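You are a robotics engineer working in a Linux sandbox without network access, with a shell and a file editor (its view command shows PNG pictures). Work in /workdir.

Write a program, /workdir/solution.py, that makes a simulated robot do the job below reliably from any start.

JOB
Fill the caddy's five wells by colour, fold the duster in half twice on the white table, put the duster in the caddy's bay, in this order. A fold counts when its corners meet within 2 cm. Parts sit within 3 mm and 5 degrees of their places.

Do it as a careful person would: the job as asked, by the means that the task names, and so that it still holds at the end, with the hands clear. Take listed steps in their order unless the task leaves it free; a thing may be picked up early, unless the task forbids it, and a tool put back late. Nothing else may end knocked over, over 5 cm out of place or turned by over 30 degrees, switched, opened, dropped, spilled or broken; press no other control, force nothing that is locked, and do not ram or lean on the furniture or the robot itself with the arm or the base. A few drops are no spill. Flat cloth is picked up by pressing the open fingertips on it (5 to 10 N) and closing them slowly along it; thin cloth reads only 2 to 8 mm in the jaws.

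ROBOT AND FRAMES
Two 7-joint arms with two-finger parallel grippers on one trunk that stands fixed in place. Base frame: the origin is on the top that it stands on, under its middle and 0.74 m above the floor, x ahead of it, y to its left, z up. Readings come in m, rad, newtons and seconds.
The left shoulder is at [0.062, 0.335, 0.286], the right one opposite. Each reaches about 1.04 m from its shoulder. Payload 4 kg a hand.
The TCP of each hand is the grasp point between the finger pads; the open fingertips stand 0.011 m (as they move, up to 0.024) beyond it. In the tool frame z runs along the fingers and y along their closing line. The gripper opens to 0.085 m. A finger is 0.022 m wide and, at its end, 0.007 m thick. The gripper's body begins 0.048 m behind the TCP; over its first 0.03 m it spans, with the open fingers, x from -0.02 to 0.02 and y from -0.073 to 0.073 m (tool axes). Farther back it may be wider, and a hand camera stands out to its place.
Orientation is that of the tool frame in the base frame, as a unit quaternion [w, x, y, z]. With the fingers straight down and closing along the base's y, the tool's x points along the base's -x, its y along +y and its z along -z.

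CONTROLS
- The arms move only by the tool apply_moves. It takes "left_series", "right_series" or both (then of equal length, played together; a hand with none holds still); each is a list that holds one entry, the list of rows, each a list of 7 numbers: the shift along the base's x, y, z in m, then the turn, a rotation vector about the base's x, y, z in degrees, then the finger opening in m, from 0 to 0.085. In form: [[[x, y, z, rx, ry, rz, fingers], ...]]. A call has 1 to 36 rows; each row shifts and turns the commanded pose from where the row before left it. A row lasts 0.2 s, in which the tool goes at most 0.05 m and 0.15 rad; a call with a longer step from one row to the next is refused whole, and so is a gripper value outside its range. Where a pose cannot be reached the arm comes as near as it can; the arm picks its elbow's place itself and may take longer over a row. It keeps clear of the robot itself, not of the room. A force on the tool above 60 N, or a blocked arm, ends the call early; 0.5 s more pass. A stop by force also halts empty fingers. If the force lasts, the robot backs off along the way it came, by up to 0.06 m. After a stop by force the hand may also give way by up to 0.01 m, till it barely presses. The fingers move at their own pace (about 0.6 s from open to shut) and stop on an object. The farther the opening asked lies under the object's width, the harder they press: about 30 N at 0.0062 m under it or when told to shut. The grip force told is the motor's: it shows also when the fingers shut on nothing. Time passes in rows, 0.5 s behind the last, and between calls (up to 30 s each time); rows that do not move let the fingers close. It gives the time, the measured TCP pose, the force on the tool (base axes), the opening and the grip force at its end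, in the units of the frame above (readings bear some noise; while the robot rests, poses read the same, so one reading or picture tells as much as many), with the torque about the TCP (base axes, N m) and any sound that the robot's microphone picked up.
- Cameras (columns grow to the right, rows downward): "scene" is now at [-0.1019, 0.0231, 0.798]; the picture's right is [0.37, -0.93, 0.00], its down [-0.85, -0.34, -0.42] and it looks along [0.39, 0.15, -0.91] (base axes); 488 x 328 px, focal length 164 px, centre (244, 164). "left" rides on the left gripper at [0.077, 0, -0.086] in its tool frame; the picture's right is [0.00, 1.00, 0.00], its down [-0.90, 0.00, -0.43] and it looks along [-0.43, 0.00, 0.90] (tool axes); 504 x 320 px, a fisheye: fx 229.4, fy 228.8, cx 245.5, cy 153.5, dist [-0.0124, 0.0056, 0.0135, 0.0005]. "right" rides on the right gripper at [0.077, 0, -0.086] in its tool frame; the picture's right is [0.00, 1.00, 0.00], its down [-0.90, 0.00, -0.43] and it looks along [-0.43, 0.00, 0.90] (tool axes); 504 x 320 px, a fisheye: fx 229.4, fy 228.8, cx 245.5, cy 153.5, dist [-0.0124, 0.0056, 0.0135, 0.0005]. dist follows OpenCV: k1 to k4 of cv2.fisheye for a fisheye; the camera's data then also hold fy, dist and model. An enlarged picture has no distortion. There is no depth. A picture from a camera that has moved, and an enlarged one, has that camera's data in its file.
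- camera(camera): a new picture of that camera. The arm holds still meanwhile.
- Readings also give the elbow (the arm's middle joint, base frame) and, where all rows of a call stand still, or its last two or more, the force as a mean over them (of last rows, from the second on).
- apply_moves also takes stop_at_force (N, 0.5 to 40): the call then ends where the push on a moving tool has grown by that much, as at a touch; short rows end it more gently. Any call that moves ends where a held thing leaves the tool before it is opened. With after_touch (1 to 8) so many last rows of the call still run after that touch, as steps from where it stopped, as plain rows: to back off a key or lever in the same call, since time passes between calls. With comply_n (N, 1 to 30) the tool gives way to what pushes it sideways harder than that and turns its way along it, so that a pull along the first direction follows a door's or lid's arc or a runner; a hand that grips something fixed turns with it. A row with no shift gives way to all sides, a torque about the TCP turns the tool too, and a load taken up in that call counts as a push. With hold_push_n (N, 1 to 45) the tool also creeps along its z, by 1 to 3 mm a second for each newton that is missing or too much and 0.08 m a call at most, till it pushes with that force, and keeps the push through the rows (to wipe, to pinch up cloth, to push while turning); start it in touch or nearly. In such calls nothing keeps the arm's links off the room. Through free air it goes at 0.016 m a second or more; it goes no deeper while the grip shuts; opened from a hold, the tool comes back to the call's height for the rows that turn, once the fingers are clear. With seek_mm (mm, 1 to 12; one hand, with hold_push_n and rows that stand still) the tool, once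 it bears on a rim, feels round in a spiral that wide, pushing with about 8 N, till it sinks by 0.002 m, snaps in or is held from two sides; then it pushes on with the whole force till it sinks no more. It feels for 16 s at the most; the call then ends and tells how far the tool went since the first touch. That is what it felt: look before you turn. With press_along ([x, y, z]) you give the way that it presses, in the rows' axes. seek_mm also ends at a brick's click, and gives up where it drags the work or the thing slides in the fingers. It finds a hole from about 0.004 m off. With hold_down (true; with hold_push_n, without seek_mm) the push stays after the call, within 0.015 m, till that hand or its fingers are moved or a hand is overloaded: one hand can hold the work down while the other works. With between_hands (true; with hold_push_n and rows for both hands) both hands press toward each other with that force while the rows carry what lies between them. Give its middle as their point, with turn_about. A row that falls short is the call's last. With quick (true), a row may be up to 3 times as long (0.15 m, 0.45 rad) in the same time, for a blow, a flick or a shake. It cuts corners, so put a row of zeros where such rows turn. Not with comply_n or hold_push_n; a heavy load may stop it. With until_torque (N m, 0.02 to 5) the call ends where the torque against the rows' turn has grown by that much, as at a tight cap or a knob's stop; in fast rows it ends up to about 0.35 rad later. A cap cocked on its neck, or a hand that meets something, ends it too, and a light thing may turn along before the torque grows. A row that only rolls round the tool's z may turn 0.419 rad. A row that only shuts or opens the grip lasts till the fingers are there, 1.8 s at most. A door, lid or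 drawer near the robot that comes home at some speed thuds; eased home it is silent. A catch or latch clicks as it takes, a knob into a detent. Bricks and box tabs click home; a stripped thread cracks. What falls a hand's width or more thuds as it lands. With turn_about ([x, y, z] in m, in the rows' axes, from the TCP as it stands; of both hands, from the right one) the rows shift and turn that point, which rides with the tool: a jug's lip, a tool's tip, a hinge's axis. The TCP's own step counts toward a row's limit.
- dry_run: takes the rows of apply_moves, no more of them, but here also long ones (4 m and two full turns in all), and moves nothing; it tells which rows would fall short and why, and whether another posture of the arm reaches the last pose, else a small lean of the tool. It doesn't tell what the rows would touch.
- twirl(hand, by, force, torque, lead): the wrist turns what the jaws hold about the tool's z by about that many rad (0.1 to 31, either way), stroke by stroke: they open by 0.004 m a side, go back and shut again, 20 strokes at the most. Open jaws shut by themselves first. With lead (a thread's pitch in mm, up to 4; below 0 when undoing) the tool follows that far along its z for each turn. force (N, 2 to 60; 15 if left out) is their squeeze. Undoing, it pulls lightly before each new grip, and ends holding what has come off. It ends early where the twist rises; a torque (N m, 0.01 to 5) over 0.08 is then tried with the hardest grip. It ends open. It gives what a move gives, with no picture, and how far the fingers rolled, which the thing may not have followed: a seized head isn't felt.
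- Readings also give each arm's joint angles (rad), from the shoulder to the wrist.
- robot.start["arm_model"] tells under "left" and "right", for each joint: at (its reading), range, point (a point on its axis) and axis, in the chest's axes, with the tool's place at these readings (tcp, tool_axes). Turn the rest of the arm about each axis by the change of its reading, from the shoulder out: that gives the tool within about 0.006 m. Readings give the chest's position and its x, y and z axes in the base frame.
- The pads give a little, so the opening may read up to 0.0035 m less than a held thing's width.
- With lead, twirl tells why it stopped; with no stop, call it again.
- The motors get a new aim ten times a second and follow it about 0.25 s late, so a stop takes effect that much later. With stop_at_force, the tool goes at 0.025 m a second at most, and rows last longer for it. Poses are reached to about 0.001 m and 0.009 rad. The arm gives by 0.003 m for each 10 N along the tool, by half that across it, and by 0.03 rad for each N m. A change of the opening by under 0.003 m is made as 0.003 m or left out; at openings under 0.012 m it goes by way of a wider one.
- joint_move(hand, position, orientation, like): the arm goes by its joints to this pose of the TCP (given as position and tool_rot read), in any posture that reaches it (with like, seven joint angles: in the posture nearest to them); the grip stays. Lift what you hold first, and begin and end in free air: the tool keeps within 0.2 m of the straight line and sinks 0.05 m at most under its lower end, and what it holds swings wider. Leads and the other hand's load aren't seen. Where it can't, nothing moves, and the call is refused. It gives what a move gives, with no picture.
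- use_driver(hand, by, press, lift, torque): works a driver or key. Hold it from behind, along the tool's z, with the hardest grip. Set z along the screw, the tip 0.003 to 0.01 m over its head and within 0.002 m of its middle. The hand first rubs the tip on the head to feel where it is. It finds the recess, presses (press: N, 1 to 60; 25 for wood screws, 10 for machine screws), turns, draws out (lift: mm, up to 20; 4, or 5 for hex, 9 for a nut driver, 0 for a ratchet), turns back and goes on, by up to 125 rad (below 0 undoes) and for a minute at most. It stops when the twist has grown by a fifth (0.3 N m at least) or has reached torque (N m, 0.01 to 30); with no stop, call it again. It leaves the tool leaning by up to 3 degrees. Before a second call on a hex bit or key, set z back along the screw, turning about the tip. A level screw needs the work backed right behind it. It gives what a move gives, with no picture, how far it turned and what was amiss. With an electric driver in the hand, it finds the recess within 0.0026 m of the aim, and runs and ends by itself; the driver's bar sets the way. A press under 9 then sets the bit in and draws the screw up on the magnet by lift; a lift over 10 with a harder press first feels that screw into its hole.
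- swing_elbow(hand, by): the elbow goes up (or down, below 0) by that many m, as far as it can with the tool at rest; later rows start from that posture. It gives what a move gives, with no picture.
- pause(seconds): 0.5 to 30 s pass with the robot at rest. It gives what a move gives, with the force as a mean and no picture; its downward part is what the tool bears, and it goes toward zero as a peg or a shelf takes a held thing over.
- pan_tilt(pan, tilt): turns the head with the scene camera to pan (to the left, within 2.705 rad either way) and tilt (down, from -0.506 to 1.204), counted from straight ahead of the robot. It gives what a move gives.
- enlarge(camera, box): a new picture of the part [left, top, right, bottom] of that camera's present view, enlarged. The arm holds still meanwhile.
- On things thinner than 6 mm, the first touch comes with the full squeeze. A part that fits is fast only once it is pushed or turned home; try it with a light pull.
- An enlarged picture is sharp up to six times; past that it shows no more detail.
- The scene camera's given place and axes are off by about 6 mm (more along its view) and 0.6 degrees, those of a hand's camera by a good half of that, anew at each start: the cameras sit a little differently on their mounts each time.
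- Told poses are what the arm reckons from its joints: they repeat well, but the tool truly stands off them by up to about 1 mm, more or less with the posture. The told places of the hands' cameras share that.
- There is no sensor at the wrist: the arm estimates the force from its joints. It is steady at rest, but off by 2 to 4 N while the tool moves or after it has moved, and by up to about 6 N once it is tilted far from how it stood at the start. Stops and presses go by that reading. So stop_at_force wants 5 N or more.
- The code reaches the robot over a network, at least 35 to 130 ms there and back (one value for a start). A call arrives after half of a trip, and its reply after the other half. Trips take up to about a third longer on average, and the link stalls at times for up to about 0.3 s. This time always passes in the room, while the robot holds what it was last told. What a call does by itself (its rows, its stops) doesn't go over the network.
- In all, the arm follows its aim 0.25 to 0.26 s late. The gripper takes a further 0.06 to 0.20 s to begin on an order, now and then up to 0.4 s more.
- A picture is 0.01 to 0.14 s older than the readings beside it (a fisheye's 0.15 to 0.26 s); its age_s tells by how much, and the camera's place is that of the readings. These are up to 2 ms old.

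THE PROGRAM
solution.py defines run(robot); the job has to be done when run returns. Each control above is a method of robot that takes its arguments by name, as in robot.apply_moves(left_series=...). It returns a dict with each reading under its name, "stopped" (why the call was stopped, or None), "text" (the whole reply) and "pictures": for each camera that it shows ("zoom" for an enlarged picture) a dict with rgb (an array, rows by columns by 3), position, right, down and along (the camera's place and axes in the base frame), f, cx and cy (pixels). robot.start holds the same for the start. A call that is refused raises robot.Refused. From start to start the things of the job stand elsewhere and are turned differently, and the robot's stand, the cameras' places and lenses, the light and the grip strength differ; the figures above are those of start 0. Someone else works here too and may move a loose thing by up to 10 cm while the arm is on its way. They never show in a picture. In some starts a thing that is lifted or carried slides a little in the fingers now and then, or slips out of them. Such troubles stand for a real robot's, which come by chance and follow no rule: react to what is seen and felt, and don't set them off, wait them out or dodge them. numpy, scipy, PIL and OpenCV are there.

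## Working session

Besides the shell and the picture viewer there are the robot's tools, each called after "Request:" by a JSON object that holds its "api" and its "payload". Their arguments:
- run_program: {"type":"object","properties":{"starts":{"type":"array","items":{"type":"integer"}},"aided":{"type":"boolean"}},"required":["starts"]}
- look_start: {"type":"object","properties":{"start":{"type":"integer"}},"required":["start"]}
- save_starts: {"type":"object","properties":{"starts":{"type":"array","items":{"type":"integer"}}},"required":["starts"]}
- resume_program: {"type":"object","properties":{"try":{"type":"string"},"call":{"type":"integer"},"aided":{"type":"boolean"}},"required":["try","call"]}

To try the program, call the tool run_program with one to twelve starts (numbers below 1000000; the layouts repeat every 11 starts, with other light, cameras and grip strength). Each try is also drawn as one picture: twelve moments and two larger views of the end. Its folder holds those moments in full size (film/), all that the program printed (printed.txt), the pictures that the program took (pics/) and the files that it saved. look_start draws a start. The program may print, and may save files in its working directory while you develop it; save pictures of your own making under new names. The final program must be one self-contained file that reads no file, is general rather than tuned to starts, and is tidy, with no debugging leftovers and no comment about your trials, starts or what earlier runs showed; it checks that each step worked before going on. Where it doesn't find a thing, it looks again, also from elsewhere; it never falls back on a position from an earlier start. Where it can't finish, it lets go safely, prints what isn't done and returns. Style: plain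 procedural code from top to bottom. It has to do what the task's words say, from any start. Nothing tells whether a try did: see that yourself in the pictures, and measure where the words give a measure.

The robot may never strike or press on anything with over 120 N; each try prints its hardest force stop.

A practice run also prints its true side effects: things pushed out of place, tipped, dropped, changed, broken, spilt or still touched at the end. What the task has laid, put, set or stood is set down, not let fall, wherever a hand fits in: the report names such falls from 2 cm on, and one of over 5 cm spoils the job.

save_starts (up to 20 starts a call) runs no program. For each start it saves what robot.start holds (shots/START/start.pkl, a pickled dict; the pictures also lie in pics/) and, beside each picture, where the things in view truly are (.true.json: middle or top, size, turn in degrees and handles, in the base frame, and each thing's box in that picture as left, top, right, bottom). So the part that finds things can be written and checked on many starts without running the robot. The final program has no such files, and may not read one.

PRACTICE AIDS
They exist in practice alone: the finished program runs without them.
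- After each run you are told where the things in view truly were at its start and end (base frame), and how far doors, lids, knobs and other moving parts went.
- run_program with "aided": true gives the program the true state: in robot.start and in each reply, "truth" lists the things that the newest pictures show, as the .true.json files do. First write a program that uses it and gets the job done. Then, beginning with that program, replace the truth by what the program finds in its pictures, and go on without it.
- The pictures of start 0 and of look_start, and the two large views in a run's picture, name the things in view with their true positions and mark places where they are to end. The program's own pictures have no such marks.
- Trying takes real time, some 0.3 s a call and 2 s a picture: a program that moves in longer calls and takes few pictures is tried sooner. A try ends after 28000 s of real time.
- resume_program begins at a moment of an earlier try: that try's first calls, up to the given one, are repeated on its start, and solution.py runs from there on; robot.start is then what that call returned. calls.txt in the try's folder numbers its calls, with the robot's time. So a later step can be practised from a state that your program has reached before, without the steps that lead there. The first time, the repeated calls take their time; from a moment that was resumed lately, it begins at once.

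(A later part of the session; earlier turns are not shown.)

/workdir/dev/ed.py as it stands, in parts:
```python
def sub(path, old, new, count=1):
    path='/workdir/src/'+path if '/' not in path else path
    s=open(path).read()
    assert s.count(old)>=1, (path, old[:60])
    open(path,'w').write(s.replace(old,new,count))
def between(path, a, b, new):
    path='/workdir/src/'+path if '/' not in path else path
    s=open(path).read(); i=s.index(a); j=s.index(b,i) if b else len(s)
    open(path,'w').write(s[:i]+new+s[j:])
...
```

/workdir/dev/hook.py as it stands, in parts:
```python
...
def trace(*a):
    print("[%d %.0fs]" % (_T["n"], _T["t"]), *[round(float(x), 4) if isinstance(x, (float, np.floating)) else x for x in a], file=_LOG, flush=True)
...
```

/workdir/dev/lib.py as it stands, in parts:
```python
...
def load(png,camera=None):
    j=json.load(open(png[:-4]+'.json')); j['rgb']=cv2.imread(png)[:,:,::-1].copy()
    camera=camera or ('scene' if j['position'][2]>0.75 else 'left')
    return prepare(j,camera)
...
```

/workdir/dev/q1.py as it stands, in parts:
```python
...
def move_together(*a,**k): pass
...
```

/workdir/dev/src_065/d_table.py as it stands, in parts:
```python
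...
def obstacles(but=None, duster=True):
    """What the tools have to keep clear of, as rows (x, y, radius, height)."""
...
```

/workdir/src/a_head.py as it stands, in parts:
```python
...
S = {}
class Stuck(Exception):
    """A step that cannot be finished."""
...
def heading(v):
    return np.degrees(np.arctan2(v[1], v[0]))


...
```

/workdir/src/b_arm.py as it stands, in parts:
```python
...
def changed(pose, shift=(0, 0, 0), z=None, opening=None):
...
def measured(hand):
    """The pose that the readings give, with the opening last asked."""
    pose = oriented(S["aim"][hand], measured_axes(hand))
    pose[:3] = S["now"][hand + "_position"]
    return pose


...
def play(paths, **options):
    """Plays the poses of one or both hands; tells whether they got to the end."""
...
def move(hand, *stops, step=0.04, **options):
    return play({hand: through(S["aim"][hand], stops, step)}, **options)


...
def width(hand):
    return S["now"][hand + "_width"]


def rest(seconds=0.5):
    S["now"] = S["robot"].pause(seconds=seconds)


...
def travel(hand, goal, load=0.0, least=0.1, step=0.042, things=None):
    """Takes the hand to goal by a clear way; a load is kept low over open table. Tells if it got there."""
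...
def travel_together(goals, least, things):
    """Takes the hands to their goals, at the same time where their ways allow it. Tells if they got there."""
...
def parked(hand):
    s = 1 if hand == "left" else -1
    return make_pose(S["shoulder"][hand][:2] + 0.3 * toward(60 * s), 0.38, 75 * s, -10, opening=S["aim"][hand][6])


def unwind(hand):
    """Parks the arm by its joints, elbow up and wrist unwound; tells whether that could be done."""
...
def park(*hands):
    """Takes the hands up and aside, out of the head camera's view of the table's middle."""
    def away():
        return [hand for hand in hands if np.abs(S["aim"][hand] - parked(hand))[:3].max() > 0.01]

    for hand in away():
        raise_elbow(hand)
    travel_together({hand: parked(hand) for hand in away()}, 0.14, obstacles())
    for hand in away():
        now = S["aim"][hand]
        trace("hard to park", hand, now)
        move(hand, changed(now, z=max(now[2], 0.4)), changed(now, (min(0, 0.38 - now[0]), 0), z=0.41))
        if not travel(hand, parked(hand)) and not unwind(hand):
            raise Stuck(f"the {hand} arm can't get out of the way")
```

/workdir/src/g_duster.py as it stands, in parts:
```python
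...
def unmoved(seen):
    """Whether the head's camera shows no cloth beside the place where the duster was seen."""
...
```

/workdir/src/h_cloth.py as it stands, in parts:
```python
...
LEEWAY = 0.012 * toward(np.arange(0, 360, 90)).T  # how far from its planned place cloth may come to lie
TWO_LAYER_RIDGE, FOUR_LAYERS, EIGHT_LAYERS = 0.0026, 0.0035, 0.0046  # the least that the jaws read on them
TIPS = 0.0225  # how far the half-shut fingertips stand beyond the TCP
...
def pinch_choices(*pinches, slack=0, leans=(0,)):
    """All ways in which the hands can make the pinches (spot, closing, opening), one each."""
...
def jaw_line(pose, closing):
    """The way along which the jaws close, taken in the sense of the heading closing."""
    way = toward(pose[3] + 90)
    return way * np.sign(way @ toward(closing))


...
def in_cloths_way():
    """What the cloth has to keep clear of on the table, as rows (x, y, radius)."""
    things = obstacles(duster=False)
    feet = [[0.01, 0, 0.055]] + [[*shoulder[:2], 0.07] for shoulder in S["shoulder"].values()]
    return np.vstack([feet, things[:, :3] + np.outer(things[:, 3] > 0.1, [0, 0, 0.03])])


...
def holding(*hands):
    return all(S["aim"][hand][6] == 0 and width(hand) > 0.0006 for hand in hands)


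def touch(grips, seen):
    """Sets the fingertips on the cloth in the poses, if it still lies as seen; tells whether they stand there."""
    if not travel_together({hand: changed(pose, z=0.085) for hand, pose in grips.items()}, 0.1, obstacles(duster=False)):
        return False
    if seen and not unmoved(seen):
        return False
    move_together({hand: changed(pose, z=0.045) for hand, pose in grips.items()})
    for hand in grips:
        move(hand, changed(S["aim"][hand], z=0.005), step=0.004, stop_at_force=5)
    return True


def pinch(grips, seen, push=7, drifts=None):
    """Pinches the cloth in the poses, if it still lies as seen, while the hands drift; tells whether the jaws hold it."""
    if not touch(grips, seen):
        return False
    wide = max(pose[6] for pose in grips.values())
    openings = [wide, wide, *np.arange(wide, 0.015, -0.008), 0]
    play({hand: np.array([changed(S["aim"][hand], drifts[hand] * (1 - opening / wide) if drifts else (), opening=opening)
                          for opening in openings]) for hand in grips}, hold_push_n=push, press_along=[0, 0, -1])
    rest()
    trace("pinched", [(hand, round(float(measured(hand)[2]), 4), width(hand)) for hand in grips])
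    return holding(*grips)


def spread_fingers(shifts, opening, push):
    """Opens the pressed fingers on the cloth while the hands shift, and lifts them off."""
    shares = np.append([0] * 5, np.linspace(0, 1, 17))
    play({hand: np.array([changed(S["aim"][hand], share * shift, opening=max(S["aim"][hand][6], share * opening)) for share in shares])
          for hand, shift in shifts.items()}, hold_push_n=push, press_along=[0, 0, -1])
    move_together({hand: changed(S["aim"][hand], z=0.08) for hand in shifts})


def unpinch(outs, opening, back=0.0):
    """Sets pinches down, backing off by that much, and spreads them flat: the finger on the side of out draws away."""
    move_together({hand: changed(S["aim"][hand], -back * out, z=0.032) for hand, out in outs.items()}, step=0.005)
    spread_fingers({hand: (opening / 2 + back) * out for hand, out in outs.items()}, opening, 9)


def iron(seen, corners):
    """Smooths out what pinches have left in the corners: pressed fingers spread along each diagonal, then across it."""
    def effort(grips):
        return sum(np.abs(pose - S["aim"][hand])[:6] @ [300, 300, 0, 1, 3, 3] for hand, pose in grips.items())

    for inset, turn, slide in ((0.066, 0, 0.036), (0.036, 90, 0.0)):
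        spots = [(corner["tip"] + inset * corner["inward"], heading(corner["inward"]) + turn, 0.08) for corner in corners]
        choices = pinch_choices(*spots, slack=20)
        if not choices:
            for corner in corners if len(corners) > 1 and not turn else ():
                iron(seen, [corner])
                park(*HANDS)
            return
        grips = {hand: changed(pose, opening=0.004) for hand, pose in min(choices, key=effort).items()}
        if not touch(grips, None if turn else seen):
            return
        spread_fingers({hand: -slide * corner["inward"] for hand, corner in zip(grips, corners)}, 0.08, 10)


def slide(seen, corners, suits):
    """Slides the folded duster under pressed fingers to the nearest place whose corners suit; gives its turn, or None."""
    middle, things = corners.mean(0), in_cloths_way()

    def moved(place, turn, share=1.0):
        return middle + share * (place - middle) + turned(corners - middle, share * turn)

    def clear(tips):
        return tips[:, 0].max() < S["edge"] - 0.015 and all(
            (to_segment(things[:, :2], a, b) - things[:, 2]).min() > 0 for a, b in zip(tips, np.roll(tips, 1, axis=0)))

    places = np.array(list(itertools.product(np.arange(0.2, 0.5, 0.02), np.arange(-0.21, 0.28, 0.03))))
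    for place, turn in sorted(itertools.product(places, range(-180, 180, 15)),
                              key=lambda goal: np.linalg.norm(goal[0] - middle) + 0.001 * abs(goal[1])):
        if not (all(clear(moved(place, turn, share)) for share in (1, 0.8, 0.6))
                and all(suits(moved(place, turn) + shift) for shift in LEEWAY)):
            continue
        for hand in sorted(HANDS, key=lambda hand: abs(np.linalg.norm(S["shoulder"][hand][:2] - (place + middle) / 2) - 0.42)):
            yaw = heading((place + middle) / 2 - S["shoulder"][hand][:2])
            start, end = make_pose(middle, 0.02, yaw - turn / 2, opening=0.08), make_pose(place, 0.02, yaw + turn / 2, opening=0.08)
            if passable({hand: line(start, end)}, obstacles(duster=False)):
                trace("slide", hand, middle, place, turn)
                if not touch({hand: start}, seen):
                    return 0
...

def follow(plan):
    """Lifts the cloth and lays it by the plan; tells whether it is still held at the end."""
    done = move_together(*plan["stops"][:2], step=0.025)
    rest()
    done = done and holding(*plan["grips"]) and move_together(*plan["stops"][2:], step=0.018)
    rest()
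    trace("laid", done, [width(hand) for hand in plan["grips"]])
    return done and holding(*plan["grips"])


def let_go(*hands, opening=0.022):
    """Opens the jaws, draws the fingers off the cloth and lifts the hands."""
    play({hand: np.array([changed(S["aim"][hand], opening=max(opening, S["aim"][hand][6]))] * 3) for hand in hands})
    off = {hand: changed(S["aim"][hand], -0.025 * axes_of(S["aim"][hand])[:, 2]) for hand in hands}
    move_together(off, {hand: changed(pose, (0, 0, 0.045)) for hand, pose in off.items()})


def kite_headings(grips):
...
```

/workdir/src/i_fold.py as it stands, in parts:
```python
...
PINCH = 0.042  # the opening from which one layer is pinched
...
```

```bash
cd /workdir; cat src/d_table.py; cat dev/ed.py; cat dev/q1.py; cat dev/seq.py; cat dev/tw.py; cat dev/c1.py; python3 dev/seq.py 067
```

```text
# ---------------------------------------------------------------- the table and what stands on it

LEAFLET = (0.42, 0.134, 0.265)  # the length of its sloping face, how far back the top edge is, and how high


def obstacles(but=None, duster=True):
    """What the tools have to keep clear of, as rows (x, y, radius, height)."""
    rows = [S["tall"], S["heap"]] if duster else [S["tall"]]
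    if S["wells"]:
        rows.append(bay_walls())
    for part in PARTS:
        colour = part["colour"]
        if colour in S["wells"]:
            top = WELL_FLOOR + part["height"] if colour in S["filled"] else WELL_TOP
            rows.append([[*S["wells"][colour], part["radius"] + 0.005, top]])
        if colour in S["loose"] and colour != but:
            foot, axis = S["loose"][colour]
            top = part["height"] if axis[2] > 0.7 else 2 * part["radius"]
            rows.append([[*(foot + axis * part["height"] * t)[:2], part["radius"], top] for t in (0, 0.5, 1)])
    return np.vstack(rows)


def note_heap(pic):
    """Notes where the duster lies, as a thing to keep clear of."""
    cells = MAP[::2, ::2]
    seen = from_above(pic, colour_map(pic, "orange"), cells, 0.025) > 0.5
    places = cells[seen & (cells[..., 0] > -0.1) & (cells[..., 0] < 0.55) & (np.abs(cells[..., 1]) < 0.45)]
    S["heap"] = np.column_stack([places, np.full(len(places), 0.012), np.full(len(places), 0.075)])


def on_leaflet(stands, spots):
    """Points of the leaflet's face for its stands (x, y, heading); spots are (across, up), 0 to 1 on the face."""
    stands = np.atleast_2d(stands)
    front = toward(stands[:, 2]).T[:, None]
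    across, up = spots[:, :1] - 0.5, spots[:, 1:]
    flat = stands[:, None, :2] + front * LEAFLET[1] * (0.5 - up) + front[..., ::-1] * [-1, 1] * LEAFLET[0] * across
    return np.concatenate([flat, np.broadcast_to(LEAFLET[2] * up, flat.shape[:2] + (1,))], axis=2)


def find_leaflet(pic, value):
    """Where the leaflet stands (x, y, the heading of its face), by its print and then by its outline."""
    paper = ndimage.grey_closing(value, 9)
    plain = ndimage.minimum_filter(pic["hsv"][..., 1], 9) < 0.13
    printed = (paper - value > 0.1 * paper) & (paper > 0.78) & plain & (ndimage.maximum_filter(colour_map(pic, "orange"), 7) < 0.3)
    dense = np.clip(ndimage.uniform_filter(printed.astype(float), 11) / 0.15, 0, 1)
    inside = np.array(list(itertools.product(np.linspace(0.06, 0.94, 7), np.linspace(0.1, 0.9, 4))))
    rim = np.array([spot for t in np.linspace(0.04, 0.96, 16) for spot in ((t, 0), (t, 1), (0, t), (1, t))])
    outward = ((rim == 1) * 1.0 - (rim == 0)) / [LEAFLET[0], LEAFLET[2]]

    def shown(image, stands, spots):
        return sample(image, project(pic, on_leaflet(stands, spots)))

    def edges(stand):
        steps = [shown(value, stand, rim + outward * d) for d in (-0.004, 0.004)]
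        return np.sqrt(np.minimum(np.abs(steps[0] - steps[1]), 0.25)).mean()

    stands = np.array([(x, y, turn + 180 * (x > 0.2)) for x in np.arange(-0.25, 0.56, 0.02)
                       for y in np.arange(-0.7, 0.71, 0.03) for turn in range(-56, 57, 8)])
    scores = shown(dense, stands, inside).mean(1) - shown(dense, stands, (rim + 0.04 * outward)[::5]).mean(1)
    rough = stands[np.argmax(scores)]
    near = rough + list(itertools.product(np.arange(-0.03, 0.031, 0.006), np.arange(-0.04, 0.041, 0.008), range(-8, 9, 2)))
    stand, clear = climb(edges, max(near, key=edges), [0.003, 0.004, 1])
    trace("leaflet", rough, scores.max(), stand, clear)
    return stand if scores.max() > 0.35 else None


def survey_table(pic):
    """Finds the table's far edge, a wall behind it if there is one, and the standing leaflet."""
    pic["pose"] = camera_pose(pic)
    note_heap(pic)
    places = np.dstack(np.meshgrid(np.arange(0.1, 0.85, 0.0025), np.arange(-0.25, 0.25, 0.0025), indexing="ij"))
    x = places[..., 0]
    saturation, value = (from_above(pic, pic["hsv"][..., k], places) for k in (1, 2))
    white = np.median(value[(x < 0.35) & (saturation < 0.15)])
    duster = (from_above(pic, colour_map(pic, "orange"), places) > 0.3) & (x < 0.4)
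    top = ((saturation < 0.15) & (value > 0.7 * white) | duster).mean(1)
    S["edge"] = x[np.argmax((top < 0.4) & (x[:, 0] > 0.3)), 0] - 0.005

    board = ndimage.grey_closing(value, 9)
    wall = (board - value > 0.13 * board)[(x > S["edge"] + 0.1) & (value > 0)].mean() > 0.03
    rows = [[S["edge"] + 0.015, y, 0.015, 1.0] for y in np.arange(-0.9, 0.9, 0.02)] if wall else []
    S["wall"], S["leaflet"] = wall, find_leaflet(pic, pic["hsv"][..., 2] / white)
    if S["leaflet"] is not None:
        spots = np.array(list(itertools.product(np.linspace(0, 1, 22), np.linspace(-0.04, 1, 14))))
        spots = np.vstack([spots, [(t, up) for t in np.linspace(0, 1, 22) for up in (1.2, 1.4)]])
        rows += [[x, y, 0.006, min(z + 0.02, 0.275)] for x, y, z in on_leaflet(S["leaflet"], spots)[0]]
    S["tall"] = np.reshape(rows, (-1, 4))
    trace("table", S["edge"], wall)


def drop_risk(poses, load):
    """What a slip on this way would cost: falls from high up, near an edge or onto other things."""
    xy = poses[:, :2]
    things = obstacles()
    things = things[things[:, 3] < 0.5]
    beside = (np.linalg.norm(xy[:, None] - things[:, :2], axis=2) - things[:, 2]).min(1)
    brink = 0 if S["wall"] else np.clip((xy[:, 0] - S["edge"] + 0.14) / 0.1, 0, 2) ** 2
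    fall = poses[:, 2] - load
    return np.sum(fall * 25 + np.clip(1 - beside / 0.06, 0, 1) * 3 + brink * (2 + fall * 60))


def sub(path, old, new, count=1):
    path='/workdir/src/'+path if '/' not in path else path
    s=open(path).read()
    assert s.count(old)>=1, (path, old[:60])
    open(path,'w').write(s.replace(old,new,count))
def between(path, a, b, new):
    path='/workdir/src/'+path if '/' not in path else path
    s=open(path).read(); i=s.index(a); j=s.index(b,i) if b else len(s)
    open(path,'w').write(s[:i]+new+s[j:])
B,G,H,I,F,Z='b_arm.py','g_duster.py','h_cloth.py','i_fold.py','f_wells.py','z_run.py'
__name__='x'
exec(open('/workdir/dev/tv.py').read())
import random,time; random.seed(int(sys.argv[1]))
files=sorted(glob.glob('/workdir/runs/%s*/s*.pk'%(sys.argv[2] if len(sys.argv)>2 else '065_'))); random.shuffle(files)
ims=[]; size=370; rec={}
def pinch(grips,seen,push=7,drifts=None): rec['grips']=grips; rec['drifts']=drifts; return False
def trace(*a):
    if a[0] in('sites','plan'): rec[a[0]]=a[1:]
    if a[0]=='no plan': rec['no']=rec.get('no',0)+1
def let_go(*a,**k): pass
def move_together(*a,**k): pass
for f in files:
    if int(f[-5:-3])>30: continue
    d=pickle.load(open(os.path.dirname(f)+'/wells.pkl','rb')); S.clear(); S.update(d); S['heap']=np.zeros((0,4)); S['tried']=[]; S['variant']=45*(len(ims)%2)
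    p,t=loadpk(f)
    if (from_above(p,p['hsv'][...,2],MAP,0,1)<0.15).sum()>8: continue
    spots=MAP[duster_patch(p,MAP,0.002)]
    if len(spots)<50: continue
    seen=map_duster(p,spots,0.002); rec.clear(); t0=time.time()
    try: spread(seen)
    except Stuck as e: print(e)
    print(f[23:-3],round(time.time()-t0,1),rec.get('no'),rec.get('sites'),rec.get('plan',[0]*4)[1:4])
    im=draw(seen,t,[],'',size=size); mid=seen['places'][seen['patch']].mean(0)
    px=lambda q: tuple(int(round(v)) for v in ((np.asarray(q)[:2]-mid+0.22)/(0.44/size))[::-1])
    for run in hem_runs(seen):
        for q,w,fr in zip(run['points'],run['ways'],run['free']):
            cv2.circle(im,px(q-0.005*left_of(w)),1,(0,0,255) if fr>0.03 else (255,0,255),-1)
    for hand,pose in rec.get('grips',{}).items():
        w=unit(rec['drifts'][hand]); c=fingertips(pose)
        for s,col in ((1,(0,0,0)),(-1,(255,255,255))): cv2.line(im,px(c+s*w*0.0245-0.011*left_of(w)),px(c+s*w*0.0245+0.011*left_of(w)),col,4)
        cv2.putText(im,hand[0],px(c),0,0.5,(0,255,255),1)
    cv2.putText(im,f[23:-3],(3,14),0,0.5,(0,255,255),1)
    ims.append(im)
    if len(ims)==20: break
save('m',grid(ims,5))
import sys,re,glob,os
dirs=[]
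for a in sys.argv[1:]: dirs+=sorted([os.path.basename(d) for d in glob.glob('/workdir/runs/'+a+'*')],key=lambda d:(d[:3],int(d.split('start')[1])))
for d in dirs:
    out=[]
    for l in open(f'/workdir/runs/{d}/log.txt'):
        m=re.search(r'TRUE (\d+) seen .*\]\] ([\d.None]+) dist (.*)',l)
        if m: out.append(f"| {m[1]}:{m[2]}")
        elif 'variants' in l: out.append(l.split()[1]+' V'+''.join(l.split()[-2:]))
        elif '] round' in l:
            f=l.split('round ')[1][0]; s=''.join(w[0] for w in re.findall(r"'(\w+)'",l)).upper()
            out.append((f'N{f}' if f!='0' else '')+s)
        elif '] sites' in l:
            ss=re.findall(r'\], -?\d+, (\w+), (\w+), -?\d+\)',l); sp=re.search(r'\)\] (\S+)',l)[1]
            out.append('+'.join(('c' if c=='True' else 'h')+(a if a!='None' else '') for a,c in ss)+('' if sp=='None' else '/%d'%(float(sp)*1000)))
        elif 'clamp' in l: out.append('cl'+l.split()[3][3:])
        elif 'raised' in l: out.append('BAY')
        elif 'STOP' in l: out.append('STOP('+('drop' if 'left the tool' in l else 'force' if 'force' in l else '?')+')')
        elif 'pinched' in l:
            w=[float(x) for x in re.findall(r', ([\d.]+)\)',l)]
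            out.append('P'+','.join('%d'%round(x*1e4) for x in w))
        elif 'laid False' in l: out.append('LAIDX')
        elif 'hard to park' in l: out.append('PARK')
        elif 'END' in l: out.append(l.split()[1]+' wall %d cpu %d'%(float(l.split()[4]),float(l.split()[6])))
    print(d,' '.join(o for o in out if o)); print()
__name__='x'
exec(open('/workdir/dev/tv.py').read())
import re
ims=[]; size=310
for spec in sys.argv[2:]:
    d,ks=spec.split(':'); acts={}; k=0
    for l in open('/workdir/runs/%s/log.txt'%d):
        m=re.search(r'TRUE (\d+) ',l)
        if m: k=int(m[1]); acts[k]=[[],'']
        elif '] sites' in l: acts[k][0]=re.findall(r'\(\[(-?[\d.]+), (-?[\d.]+)\], (-?\d+)',l)
        elif 'pinched' in l: acts[k][1]+=' P'+','.join('%d'%round(float(x)*1e4) for x in re.findall(r', ([\d.]+)\)',l))
        elif '] plan' in l and k: acts[k][1]+=' to%d'%heading([float(x) for x in re.search(r'\[\s*(-?[\d.]+)\s+(-?[\d.]+)\s*\]',l[12:]).groups()])
        elif 'laid False' in l: acts[k][1]+=' X'
    for part in ks.split(','):
      a,b=(part.split('-')+[part])[:2] if '-' in part else (part,part)
      for k in range(int(a),int(b)+1):
        if not os.path.exists('/workdir/runs/%s/s%02d.pk'%(d,k)): continue
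        p,t=loadpk('/workdir/runs/%s/s%02d.pk'%(d,k))
        spots=MAP[duster_patch(p,MAP,0.002)]
        if len(spots)<50: continue
        seen=map_duster(p,spots,0.002); cs=[c for c in seen['corners'] if c['clear']>0.7]
        im=draw(seen,t,cs,'',size=size); mid=seen['places'][seen['patch']].mean(0)
        px=lambda q: tuple(int(round(v)) for v in ((np.asarray(q)[:2]-mid+0.22)/(0.44/size))[::-1])
        for x,y,c in acts.get(k,[[]])[0]:
            c0=np.array([float(x),float(y)]); w=toward(float(c))
            for s,col in ((1,(0,0,0)),(-1,(255,255,255))): cv2.line(im,px(c0+s*w*0.0245-0.011*left_of(w)),px(c0+s*w*0.0245+0.011*left_of(w)),col,3)
        cv2.putText(im,'%s %d %.2f%s'%(d[9:],k,t.get('lies_open',0),acts.get(k,[0,''])[1]),(3,14),0,0.5,(0,255,255),1); ims.append(im)
save('m',grid(ims,int(sys.argv[1])))
def experiment():
    fold_duster()
067_start0 STOP(drop) STOP(drop) 166s] wall 131 cpu 5

067_start1 STOP(?) STOP(?) 246s] V450 | 1:0.2 h P128 | 2:0.27 c P26 | 3:0.43 h0+c45/120 P32,29 | 4:0.57 c45+c45/197 P26,0 | 5:0.6 c45+c45/197 P19,48 | 6:0.95 RFF c45+c45/203 P0,29 | 7:0.94 RFF c0+c45/192 P26,29 | 8:0.94 FFRF STOP(drop) | 9:0.97 FFFF P48,26 | 10:0.51 N1FF P32 cl cl cl038 | 11:0.31 c P26 | 12:0.24 h90+h0/75 P61,67 | 13:0.45 h0+h0/140 P61,26 | 14:0.71 c45+h45/61 P48,61 STOP(drop) LAIDX | 15:0.28 h P38 | 16:0.31 1012s] wall 1415 cpu 38

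067_start2 STOP(drop) STOP(?) STOP(?) 149s] wall 103 cpu 5

067_start3 264s] V451 | 1:0.2 h0 P73 | 2:0.3 h0+h90/75 P38,73 | 3:0.38 c P28 | 4:0.45 c P38 | 5:0.46 c P3 | 6:0.42 c P35 | 7:0.49 c P0 | 8:0.46 c P0 | 9:0.44 c P32 | 10:0.42 c P10 | 11:0.53 h90+h0/69 P88,66 | 12:0.59 h0+h0/106 P63,32 | 13:0.53 c P35 | 14:0.58 c P35 | 15:0.53 h0+c45/116 P73,28 | 16:0.64 c45+h0/132 P32,38 PARK | 17:0.76 h0+c45/108 P28,32 | 18:0.7 1025s] wall 1433 cpu 42

067_start4 234s] V00 | 1:0.24 c P40 | 2:0.63 c90+h0/71 P40,28 | 3:0.51 h0+h0/116 P28,24 | 4:0.54 c P56 | 5:0.49 h0+h90/195 P28,24 | 6:0.64 c0+h0/106 P44,12 STOP(drop) LAIDX PARK | 7:0.38 h0+h0/64 P28,56 | 8:0.25 h0 P32 | 9:0.33 c0 P44 | 10:0.32 h P64 | 11:0.39 h0 P72 STOP(drop) LAIDX | 12:0.39 h0 P68 | 13:0.37 c P20 | 14:0.33 c P24 | 15:0.38 h45+h0/126 P64,64 | 16:0.63 h0+c0/108 | 17:0.63 h45+c0/112 P24,28 | 18:0.74 1060s] wall 1550 cpu 90

067_start5 STOP(drop) STOP(drop) 270s] V450 | 1:0.22 h P64 LAIDX | 2:0.2 c P52 | 3:0.42 h0+c90/79 STOP(drop) P4,24 | 4:0.41 h0+c90/81 P20,24 STOP(force) | 5:0.51 c45+c45/179 P24,20 | 6:0.48 h0+c45/152 | 7:0.48 h0+c0/146 | 8:0.48 h0+c90/181 | 9:0.48 c45+h0/124 | 10:0.48 c0+h0/120 | 11:0.48 c90+h0/151 P60,32 | 12:0.77 c45+h0/148 P0,27 | 13:0.72 h0+c45/118 | 14:0.72 c0+h0/64 P24,32 LAIDX | 15:0.28 c P64 | 16:0.43 h0+c90/97 P24,27 LAIDX | 17:0.55 h0+c45/104 | 18:0.55 h0+c0/100 | 19:0.55 h0+c45/94 | 20:0.55 h0+c90/121 | 21:0.55 h0+h90/67 | 22:0.55 h0+c0/90 P52,24 LAIDX | 23:0.33 1039s] wall 1314 cpu 56

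067_start6 STOP(drop) 249s] V01 | 1:0.21 h | 2:0.21 c P36 | 3:0.21 c P77 | 4:0.4 c P43 | 5:0.44 c P29 | 6:0.43 c0+h90/169 P79,79 STOP(drop) LAIDX | 7:0.26 h0 P36 | 8:0.22 h P108 | 9:0.38 c0+h90/65 P48,101 STOP(force) | 10:0.31 c P31 | 11:0.43 h0+h0/138 P65,36 | 12:0.34 h0 P29 | 13:0.51 h90+h90/78 P77,19 | 14:0.42 c0+c0/126 P31,31 | 15:0.74 h0+h0/92 P31,60 | 16:0.65 c0+c0/122 P91,41 STOP(drop) | 17:0.71 c0+h0/166 P67,41 | 18:0.81 1031s] wall 1580 cpu 46

067_start7 228s] V451 | 1:0.21 h0 P84 | 2:0.41 h0+c45/62 P20,84 STOP(force) | 3:0.31 c P28 | 4:0.45 h0+c45/150 P36,24 | 5:0.79 c45+c45/203 P24,0 | 6:0.8 c0+c45/196 P60,20 LAIDX | 7:0.51 c45+h0/132 P28,44 | 8:0.65 c P20 | 9:0.49 c90+h0/85 P0,68 | 10:0.45 c90+h0/63 P24,44 | 11:0.31 h0 P64 | 12:0.48 h0 P40 | 13:0.23 c P36 | 14:0.28 h0 P24 | 15:0.34 h0 P28 | 16:0.32 h P60 | 17:0.31 996s] wall 1412 cpu 24

067_start8 264s] V00 | 1:0.21 h P23 | 2:0.28 h P53 STOP(drop) LAIDX | 3:0.27 h P76 | 4:0.31 c P32 | 5:0.44 c P21 | 6:0.47 h90+c0/77 P67,23 LAIDX | 7:0.42 c P8 STOP(drop) LAIDX | 8:0.24 c P53 | 9:0.33 c P63 | 10:0.37 h P40 | 11:0.34 c P61 | 12:0.34 h0+h0/82 P27,23 | 13:0.47 h0+c0/76 P63,44 PARK PARK | 14:0.6 c0+h0/118 P23,21 LAIDX | 15:0.28 c P32 | 16:0.29 c0 P40 | 17:0.27 1063s] wall 1675 cpu 45

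067_start9 STOP(drop) 287s] V450 | 1:0.22 c P64 | 2:0.18 c P29 | 3:0.38 c P45 | 4:0.38 h0 P29 | 5:0.3 c P0 | 6:0.31 c P29 | 7:0.4 h45+h0/62 P0,35 | 8:0.37 h0 P88 | 9:0.35 h0 P51 | 10:0.37 h0+h90/73 P83,40 | 11:0.45 c90+h0/65 P40,24 | 12:0.36 h90+c0/105 P29,48 STOP(?) LAIDX PARK | 13:0.29 h0 P24 | 14:0.32 c90+h90/70 P45,19 | 15:0.58 c45+h45/71 | 16:0.58 c45+h0/66 P16,24 | 17:0.57 1045s] wall 1645 cpu 60

067_start10 237s] V01 | 1:0.21 c P68 | 2:0.2 h P23 | 3:0.33 c P44 | 4:0.42 h0 P36 | 5:0.37 h0 P60 | 6:0.29 h90+h90/78 P32,36 | 7:0.34 h P36 | 8:0.23 h P20 | 9:0.3 h0 P32 | 10:0.43 h0 P40 | 11:0.46 h90+h90/76 P20,20 LAIDX | 12:0.31 h P85 | 13:0.26 h P72 | 14:0.23 h P44 | 15:0.25 h P85 | 16:0.25 h0 P8 | 17:0.33 h0 P36 | 18:0.32 1020s] wall 1626 cpu 52

067_start11 237s] V451 | 1:0.18 h P68 | 2:0.21 c P68 | 3:0.41 h0+c45/170 P19,25 | 4:0.79 c45+c45/189 P47,25 | 5:0.93 HFRF h0+c45/176 P56,0 | 6:0.9 RFRF | 7:0.94 FFFF P25,25 | 8:0.51 N1RF | 9:0.51 N1FF P31 P25 | 10:0.42 c90+h45/63 P43,19 STOP(drop) LAIDX | 11:0.47 c45+c45/201 P47,43 | 12:0.46 c45+c45/151 P56,47 | 13:0.47 h45+c45/97 P19,77 | 14:0.37 h0 P37 | 15:0.35 1022s] wall 1549 cpu 41
```

```bash
cd /workdir; tail -25 runs/067_start0/log.txt; tail -22 runs/067_start2/log.txt; python3 - <<'E'
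import pickle,glob,numpy as np
np.set_printoptions(precision=2,suppress=True,linewidth=200)
J=[]
for f in glob.glob('runs/067_*/at*.pkl'):
    d=pickle.load(open(f,'rb'))
    for h in ('left','right'): J.append(d['now'][h+'_joint angles'])
J=np.array(J); print(np.percentile(np.abs(J),[0,5,25,50,75,95,100],axis=0)); print(np.percentile(J[:,1],[0,5,25,50,75,95,100]))
E
```

```text
[81 106s] survey left yellow 0.0 None None
[81 106s] survey left green 0.9013 [0.3411 0.0625 0.    ] [0. 0. 1.]
[81 106s] survey left red 0.7423 [0.2969 0.0571 0.    ] [0. 0. 1.]
[81 106s] survey left blue 0.0 None None
[82 106s] close purple 0.9566 [0.2831 0.2051 0.0125] [0.3946 0.9189 0.    ]
[87 116s] grip True 0.0244 [-0.0005 -0.0001 -0.0001]
[92 124s] held [-0.008  -3.0057] 0.3272 [-0.0096] 0.2891
[96 129s] plan purple well left
[100 134s] survey left yellow 0.0 None None
[100 134s] survey left green 0.934 [0.342  0.0632 0.    ] [0. 0. 1.]
[100 134s] survey left red 0.9254 [0.2976 0.0585 0.    ] [0. 0. 1.]
[100 134s] survey left blue 0.6112 [ 0.1544 -0.2338  0.    ] [0. 0. 1.]
[101 134s] close purple 0.9693 [ 0.3194 -0.0417  0.    ] [0. 0. 1.]
[105 140s] between 0.9579 [ 0.     -0.0001]
[107 143s] grip True 0.0244 [ 0.0002 -0.0003  0.0004]
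[110 151s] STOP apply_moves stopped in row 26 (left hand): the held thing left the tool; the commanded pose is now the measured one
[111 152s] slipped purple [ 0.2048  0.3622  0.1117 80.9644 30.1708 -0.1672  0.    ]
[114 155s] survey left purple 0.8785 [0.1412 0.3547 0.0125] [-0.1839 -0.983   0.    ]
[114 155s] survey left yellow 0.0 None None
[114 155s] survey left green 0.7469 [0.3414 0.0614 0.    ] [0. 0. 1.]
[114 155s] survey left red 0.4708 [0.2939 0.0722 0.012 ] [ 0.1916 -0.9815  0.    ]
[114 155s] survey left blue 0.4608 [-0.1392  0.3782  0.    ] [0. 0. 1.]
[124 166s] fallen purple ([np.float64(0.1354434665160504), np.float64(0.3250494804429898), np.float64(0.0125), np.float64(259.3344251962471), 90], np.float64(1.0052524495124817)) [np.float64(0.1354434665160504), np.float64(0.3250494804429898), np.float64(0.0125), np.float64(259.3344251962471), 90] 1.0053
[124 166s] plan purple None None
[124 166s] END wall 131.2106 cpu 5.7583
[63 85s] survey right blue 0.9564 [0.3041 0.1812 0.    ] [0. 0. 1.]
[64 85s] close purple 0.9158 [0.1009 0.1895 0.    ] [0. 0. 1.]
[68 92s] between 0.9426 [-0.0002 -0.0003]
[70 94s] grip True 0.0249 [-0.0011  0.0003  0.0002]
[73 98s] STOP apply_moves stopped in row 4 (right hand): the held thing left the tool; the commanded pose is now the measured one
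[74 99s] slipped purple [  0.1676   0.1284   0.1113 -66.1909  12.1006   0.0621   0.    ]
[77 103s] survey right purple 0.8541 [0.1187 0.1821 0.0125] [ 0.6494 -0.7605  0.    ]
[77 103s] survey right yellow 0.0 None None
[77 103s] survey right green 0.9385 [0.0826 0.0212 0.    ] [0. 0. 1.]
[77 103s] survey right red 0.0 None None
[77 103s] survey right blue 0.9312 [0.304  0.1806 0.    ] [0. 0. 1.]
[87 113s] fallen purple ([np.float64(0.1390777484500589), np.float64(0.1585742532742683), np.float64(0.0125), np.float64(310.3391486554165), 90], np.float64(0.9793614435195923)) [np.float64(0.1390777484500589), np.float64(0.1585742532742683), np.float64(0.0125), np.float64(310.3391486554165), 90] 0.9794
[87 113s] plan purple stand right
[91 121s] survey right yellow 0.0 None None
[91 121s] survey right green 0.9521 [0.0822 0.0212 0.    ] [0. 0. 1.]
[91 121s] survey right red 0.0 None None
[91 121s] survey right blue 0.937 [0.304  0.1806 0.    ] [0. 0. 1.]
[92 121s] close purple 0.9641 [0.1183 0.1821 0.0125] [ 0.6515 -0.7586  0.    ]
[97 131s] grip True 0.0249 [ 0.0006 -0.0002 -0.0001]
[101 146s] STOP apply_moves stopped in row 27 (right hand): the arm was blocked (upper arm on something outside); the commanded pose is now the measured one
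[103 148s] STOP apply_moves stopped in row 3 (right hand): the arm was blocked (upper arm on something outside); the commanded pose is now the measured one
[104 149s] END wall 103.1208 cpu 5.2321
[[0.   0.15 0.02 1.76 0.01 1.32 0.07]
 [0.04 0.16 0.11 1.78 0.07 1.34 0.34]
 [0.19 0.18 0.34 1.79 0.12 1.35 0.41]
 [0.42 0.2  0.54 1.8  0.19 1.36 0.49]
 [0.65 0.25 0.73 1.81 0.27 1.39 0.59]
 [0.93 0.63 0.91 1.82 2.4  1.66 1.8 ]
 [2.14 0.79 2.71 1.83 3.06 1.81 2.78]]
[-0.76 -0.47 -0.25 -0.2  -0.17 -0.16  0.79]
```

```bash
cd /workdir; cp -r src dev/src_067; sed -n 1,60p src/e_find.py; cat > /tmp/e1.py <<'E'
exec(open('/workdir/dev/ed.py').read())
# ---- arms
sub(B,'''        if not travel(hand, parked(hand)) and not unwind(hand):
            raise Stuck(f"the {hand} arm can't get out of the way")
''','''        if not travel(hand, parked(hand)) and not unwind(hand):
            raise Stuck(f"the {hand} arm can't get out of the way")
    for hand in hands:
        joints = S["now"][hand + "_joint angles"]
        if not -0.35 < joints[1] < 0.1 or abs(joints[4]) > 1:
            trace("unwind", hand, joints, unwind(hand), S["now"][hand + "_joint angles"])
''')
# ---- cloth
between(H,'def touch(grips, seen):','def spread_fingers(','''def touch(grips, seen):
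    """Sets the fingertips on the cloth in the poses, if it still lies as seen; tells whether they stand there."""
    if not travel_together({hand: changed(pose, z=0.085) for hand, pose in grips.items()}, 0.1, obstacles(duster=False)):
        return False
    if seen and not unmoved(seen):
        return False
    come_down(grips)
    return True


def come_down(grips):
    move_together({hand: changed(pose, z=0.045) for hand, pose in grips.items()})
    for hand in grips:
        move(hand, changed(S["aim"][hand], z=0.005), step=0.004, stop_at_force=5)


def shut_on_cloth(grips, push, drifts):
    """Shuts the pressed fingers slowly along the cloth while the hands drift."""
    starts, shares = dict(S["aim"]), [1, 1, 0.85, 0.7, 0.55, 0.4, 0.25, 0]
    for _ in range(2):
        play({hand: np.array([changed(starts[hand], drifts[hand] * (1 - share) if drifts else (), S["aim"][hand][2], pose[6] * share)
                              for share in shares]) for hand, pose in grips.items()}, hold_push_n=push, press_along=[0, 0, -1])
        if not S["now"]["stopped"]:
            break
        shares = np.linspace(min(1, max(width(hand) / pose[6] for hand, pose in grips.items())), 0, 4)
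    rest()
    trace("pinched", [(hand, round(float(measured(hand)[2]), 4), width(hand)) for hand in grips], push)


def pinch(grips, seen, push, drifts=None):
    """Pinches the cloth in the poses, if it still lies as seen, harder where the jaws come up empty; tells whether they hold it."""
    if not touch(grips, seen):
        return False
    empty = grips
    for tries in range(3):
        if tries:
            move_together({hand: changed(S["aim"][hand], z=0.036, opening=0.012) for hand in empty},
                          {hand: changed(pose, z=0.05) for hand, pose in empty.items()})
            come_down(empty)
        shut_on_cloth(empty, push + 4 * tries, drifts)
        empty = {hand: pose for hand, pose in grips.items() if width(hand) < ONE_LAYER_RIDGE}
        if not empty:
            break
    return holding(*grips)


''')
sub(H,'TWO_LAYER_RIDGE, FOUR_LAYERS, EIGHT_LAYERS = 0.0026, 0.0035, 0.0046  # the least that the jaws read on them',
 'ONE_LAYER_RIDGE, TWO_LAYER_RIDGE, FOUR_LAYER_RIDGE = 0.0014, 0.0029, 0.0046  # the least that the jaws read on them\nPINCH = 0.042  # the opening from which one layer is pinched')
between(H,'def iron(seen, corners):','def slide(','''def effort(grips):
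    return sum(np.abs(pose - S["aim"][hand])[:6] @ [300, 300, 0, 1, 3, 3] for hand, pose in grips.items())


def iron(seen, corners):
    """Smooths out what pinches have left in corners: pressed fingers spread along each diagonal, then across it.

    Tells whether the hands could get at the corners.
    """
    for inset, turn, slide in ((0.066, 0, 0.036), (0.036, 90, 0.0)):
        spots = [(corner["tip"] + inset * corner["inward"], heading(corner["inward"]) + turn, 0.08) for corner in corners]
        choices = pinch_choices(*spots, slack=20)
        if not choices:
            return bool(turn)
        grips = {hand: changed(pose, opening=0.004) for hand, pose in min(choices, key=effort).items()}
        if not touch(grips, None if turn else seen):
            break
        spread_fingers({hand: -slide * corner["inward"] for hand, corner in zip(grips, corners)}, 0.08, 10)
    return True


def uncurl(seen, corners):
    """Takes the curl out of corners: each is pinched along its diagonal and spread flat again.

    Tells whether the hands could get at the corners.
    """
    spots = [(corner["tip"] + (0.019 + PINCH / 2) * corner["inward"], heading(corner["inward"]), PINCH) for corner in corners]
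    choices = pinch_choices(*spots) or pinch_choices(*spots, slack=20)
    if not choices:
        return False
    grips = min(choices, key=effort)
    inward = {hand: jaw_line(pose, spot[1]) for (hand, pose), spot in zip(grips.items(), spots)}
    if touch(grips, seen):
        shut_on_cloth(grips, 7, {hand: PINCH / 2 * way for hand, way in inward.items()})
        spread_fingers({hand: -0.0275 * way for hand, way in inward.items()}, 0.055, 7)
        S["uncurled"] += [corner["tip"] for corner in corners]
    return True


def treat(seen, corners, treatment):
    """Treats two of the corners at once, or else one; tells whether the hands could get at any."""
    return any(treatment(seen, list(some)) for count in (2, 1) for some in itertools.combinations(corners, count))


''')
between(H,'def follow(plan):','def let_go(','''def follow(plan):
    """Lifts the cloth and lays it by the plan; tells whether it is still held at the end."""
    for stops, step in ((plan["stops"][:2], 0.025), (plan["stops"][2:], 0.018)):
        for _ in range(2):
            arrived = move_together(*stops, step=step)
            hindered = S["now"]["stopped"] and "left the tool" not in S["now"]["stopped"]
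            rest()
            trace("laid", arrived, [width(hand) for hand in plan["grips"]], [(S["aim"][hand] - stops[-1][hand]).round(3) for hand in plan["grips"]] if not arrived else "")
            if hindered or not holding(*plan["grips"]):
                return False
            if arrived:
                break
            stops = stops[-1:]
    return all(np.abs(S["aim"][hand] - pose)[:3].max() < 0.03 for hand, pose in plan["stops"][-1].items())


''')
sub(H,'''    feet = [[0.01, 0, 0.055]] + [[*shoulder[:2], 0.07] for shoulder in S["shoulder"].values()]
    return np.vstack([feet, things''','''    return np.vstack([robot_feet(), things''')
sub('d_table.py','def note_heap(pic):','''def robot_feet():
    """Where the post and the arms stand on the table, as rows (x, y, radius)."""
    return np.array([[0.01, 0, 0.055]] + [[*shoulder[:2], 0.07] for shoulder in S["shoulder"].values()])


def note_heap(pic):''')
sub('d_table.py','''    things = things[things[:, 3] < 0.5]
''','''    things = np.vstack([things[things[:, 3] < 0.5, :3], robot_feet() + [0, 0, 0.06]])
''')
E
python3 /tmp/e1.py
```

```text
# ---------------------------------------------------------------- finding the parts and their wells

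# A part's shape is a stack of sections (top, lower radius, upper radius, paint), in mm. A label
# covers only one side of its section. grip is the height at which the part is taken.
PLAIN, LABEL, PAINTED = 0, 1, 2
PARTS = (
    dict(name="glue stick", colour="purple", radius=0.0125, height=0.092, grip=0.054,
         shape=((33, 12.2, 12.2, PAINTED), (54, 12.2, 12.2, LABEL), (62, 12.2, 12.2, PAINTED), (92, 12.5, 12.5, PLAIN))),
    dict(name="oil bottle", colour="yellow", radius=0.014, height=0.088, grip=0.047,
         shape=((25, 13.8, 13.8, PAINTED), (47, 13.8, 13.8, LABEL), (54, 14, 14, PAINTED), (59, 14, 10, PAINTED),
                (69, 7, 7, PLAIN), (88, 2.7, 2.7, PLAIN))),
    dict(name="nozzle tube", colour="green", radius=0.011, height=0.062, grip=0.049,
         shape=((27, 10.4, 10.4, PAINTED), (44, 10.4, 10.4, LABEL), (47, 10.4, 10.4, PAINTED), (61.5, 11, 11, PAINTED))),
    dict(name="paste bottle", colour="red", radius=0.012, height=0.070, grip=0.047,
         shape=((25, 12, 12, PAINTED), (47, 12, 12, LABEL), (53, 12, 12, PAINTED), (56, 12, 10, PAINTED), (70, 9, 9, PLAIN))),
    dict(name="grease pot", colour="blue", radius=0.0185, height=0.050, grip=0.046,
         shape=((15, 17.8, 17.8, PAINTED), (31, 17.8, 17.8, LABEL), (49.5, 18.5, 18.5, PAINTED))),
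)
WELL_TOP, WELL_FLOOR = 0.022, 0.004
BAY = np.array([0.206, 0.2])
CIRCLE = toward(np.arange(0, 360, 10)).T


def rim_likeness(pic, part, places):
    """For a square of places, how much the picture looks like the rim of the part's well round each."""
    bright = colour_map(pic, part["colour"]) * pic["hsv"][..., 2]
    bright = bright / (np.percentile(bright[bright > 0.03], 90) if (bright > 0.03).any() else 1.0)
    cell = places[1, 0, 0] - places[0, 0, 0]
    size = int(0.028 / cell)
    distance = np.hypot(*np.mgrid[-size:size + 1, -size:size + 1]) * cell
    rings = [np.exp(-((distance - part["radius"] - 0.003 - off) / max(cell, 0.0008)) ** 2) for off in (0, -0.0032, 0.0032)]
    kernel = sum(weight * ring / ring.sum() for ring, weight in zip(rings, (1, -0.5, -0.5)))
    return cv2.filter2D(from_above(pic, bright, places, WELL_TOP), -1, kernel)


def find_well(pic, part, middle, reach):
    """Middle of the rim of the part's well near middle, and how clearly it shows."""
    for half, cell in ((reach, 0.001 if reach < 0.2 else 0.002), (0.003, 0.00025)):
        places = square(middle, half + 0.028, cell)
        near = np.abs(places - middle).max(2) <= half
        likeness = np.where(near, rim_likeness(pic, part, places), -1)
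        middle = places.reshape(-1, 2)[np.argmax(likeness)]
    return middle, likeness.max()


def refind_wells(pic):
    """Finds the row of wells again, shifted and turned as a whole; tells whether it showed."""
    middle = np.mean(list(S["wells"].values()), axis=0)
    places = square(middle, 0.24, 0.002)
    maps = {part["colour"]: np.clip(rim_likeness(pic, part, places), 0, 0.4) for part in PARTS}
    best = (0.0, None)
    for turn in np.arange(-30, 30.1, 1.0):
        arms = {colour: turned(xy - middle, turn) for colour, xy in S["wells"].items()}
        total = sum(ndimage.shift(maps[colour], -arm / 0.002, order=1) for colour, arm in arms.items())
        if total.max() > best[0]:
            best = total.max(), {colour: places.reshape(-1, 2)[np.argmax(total)] + arm for colour, arm in arms.items()}
    trace("refind", best)
    if best[0] > 0.5:
        S["wells"] = best[1]
    return best[0] > 0.5
```

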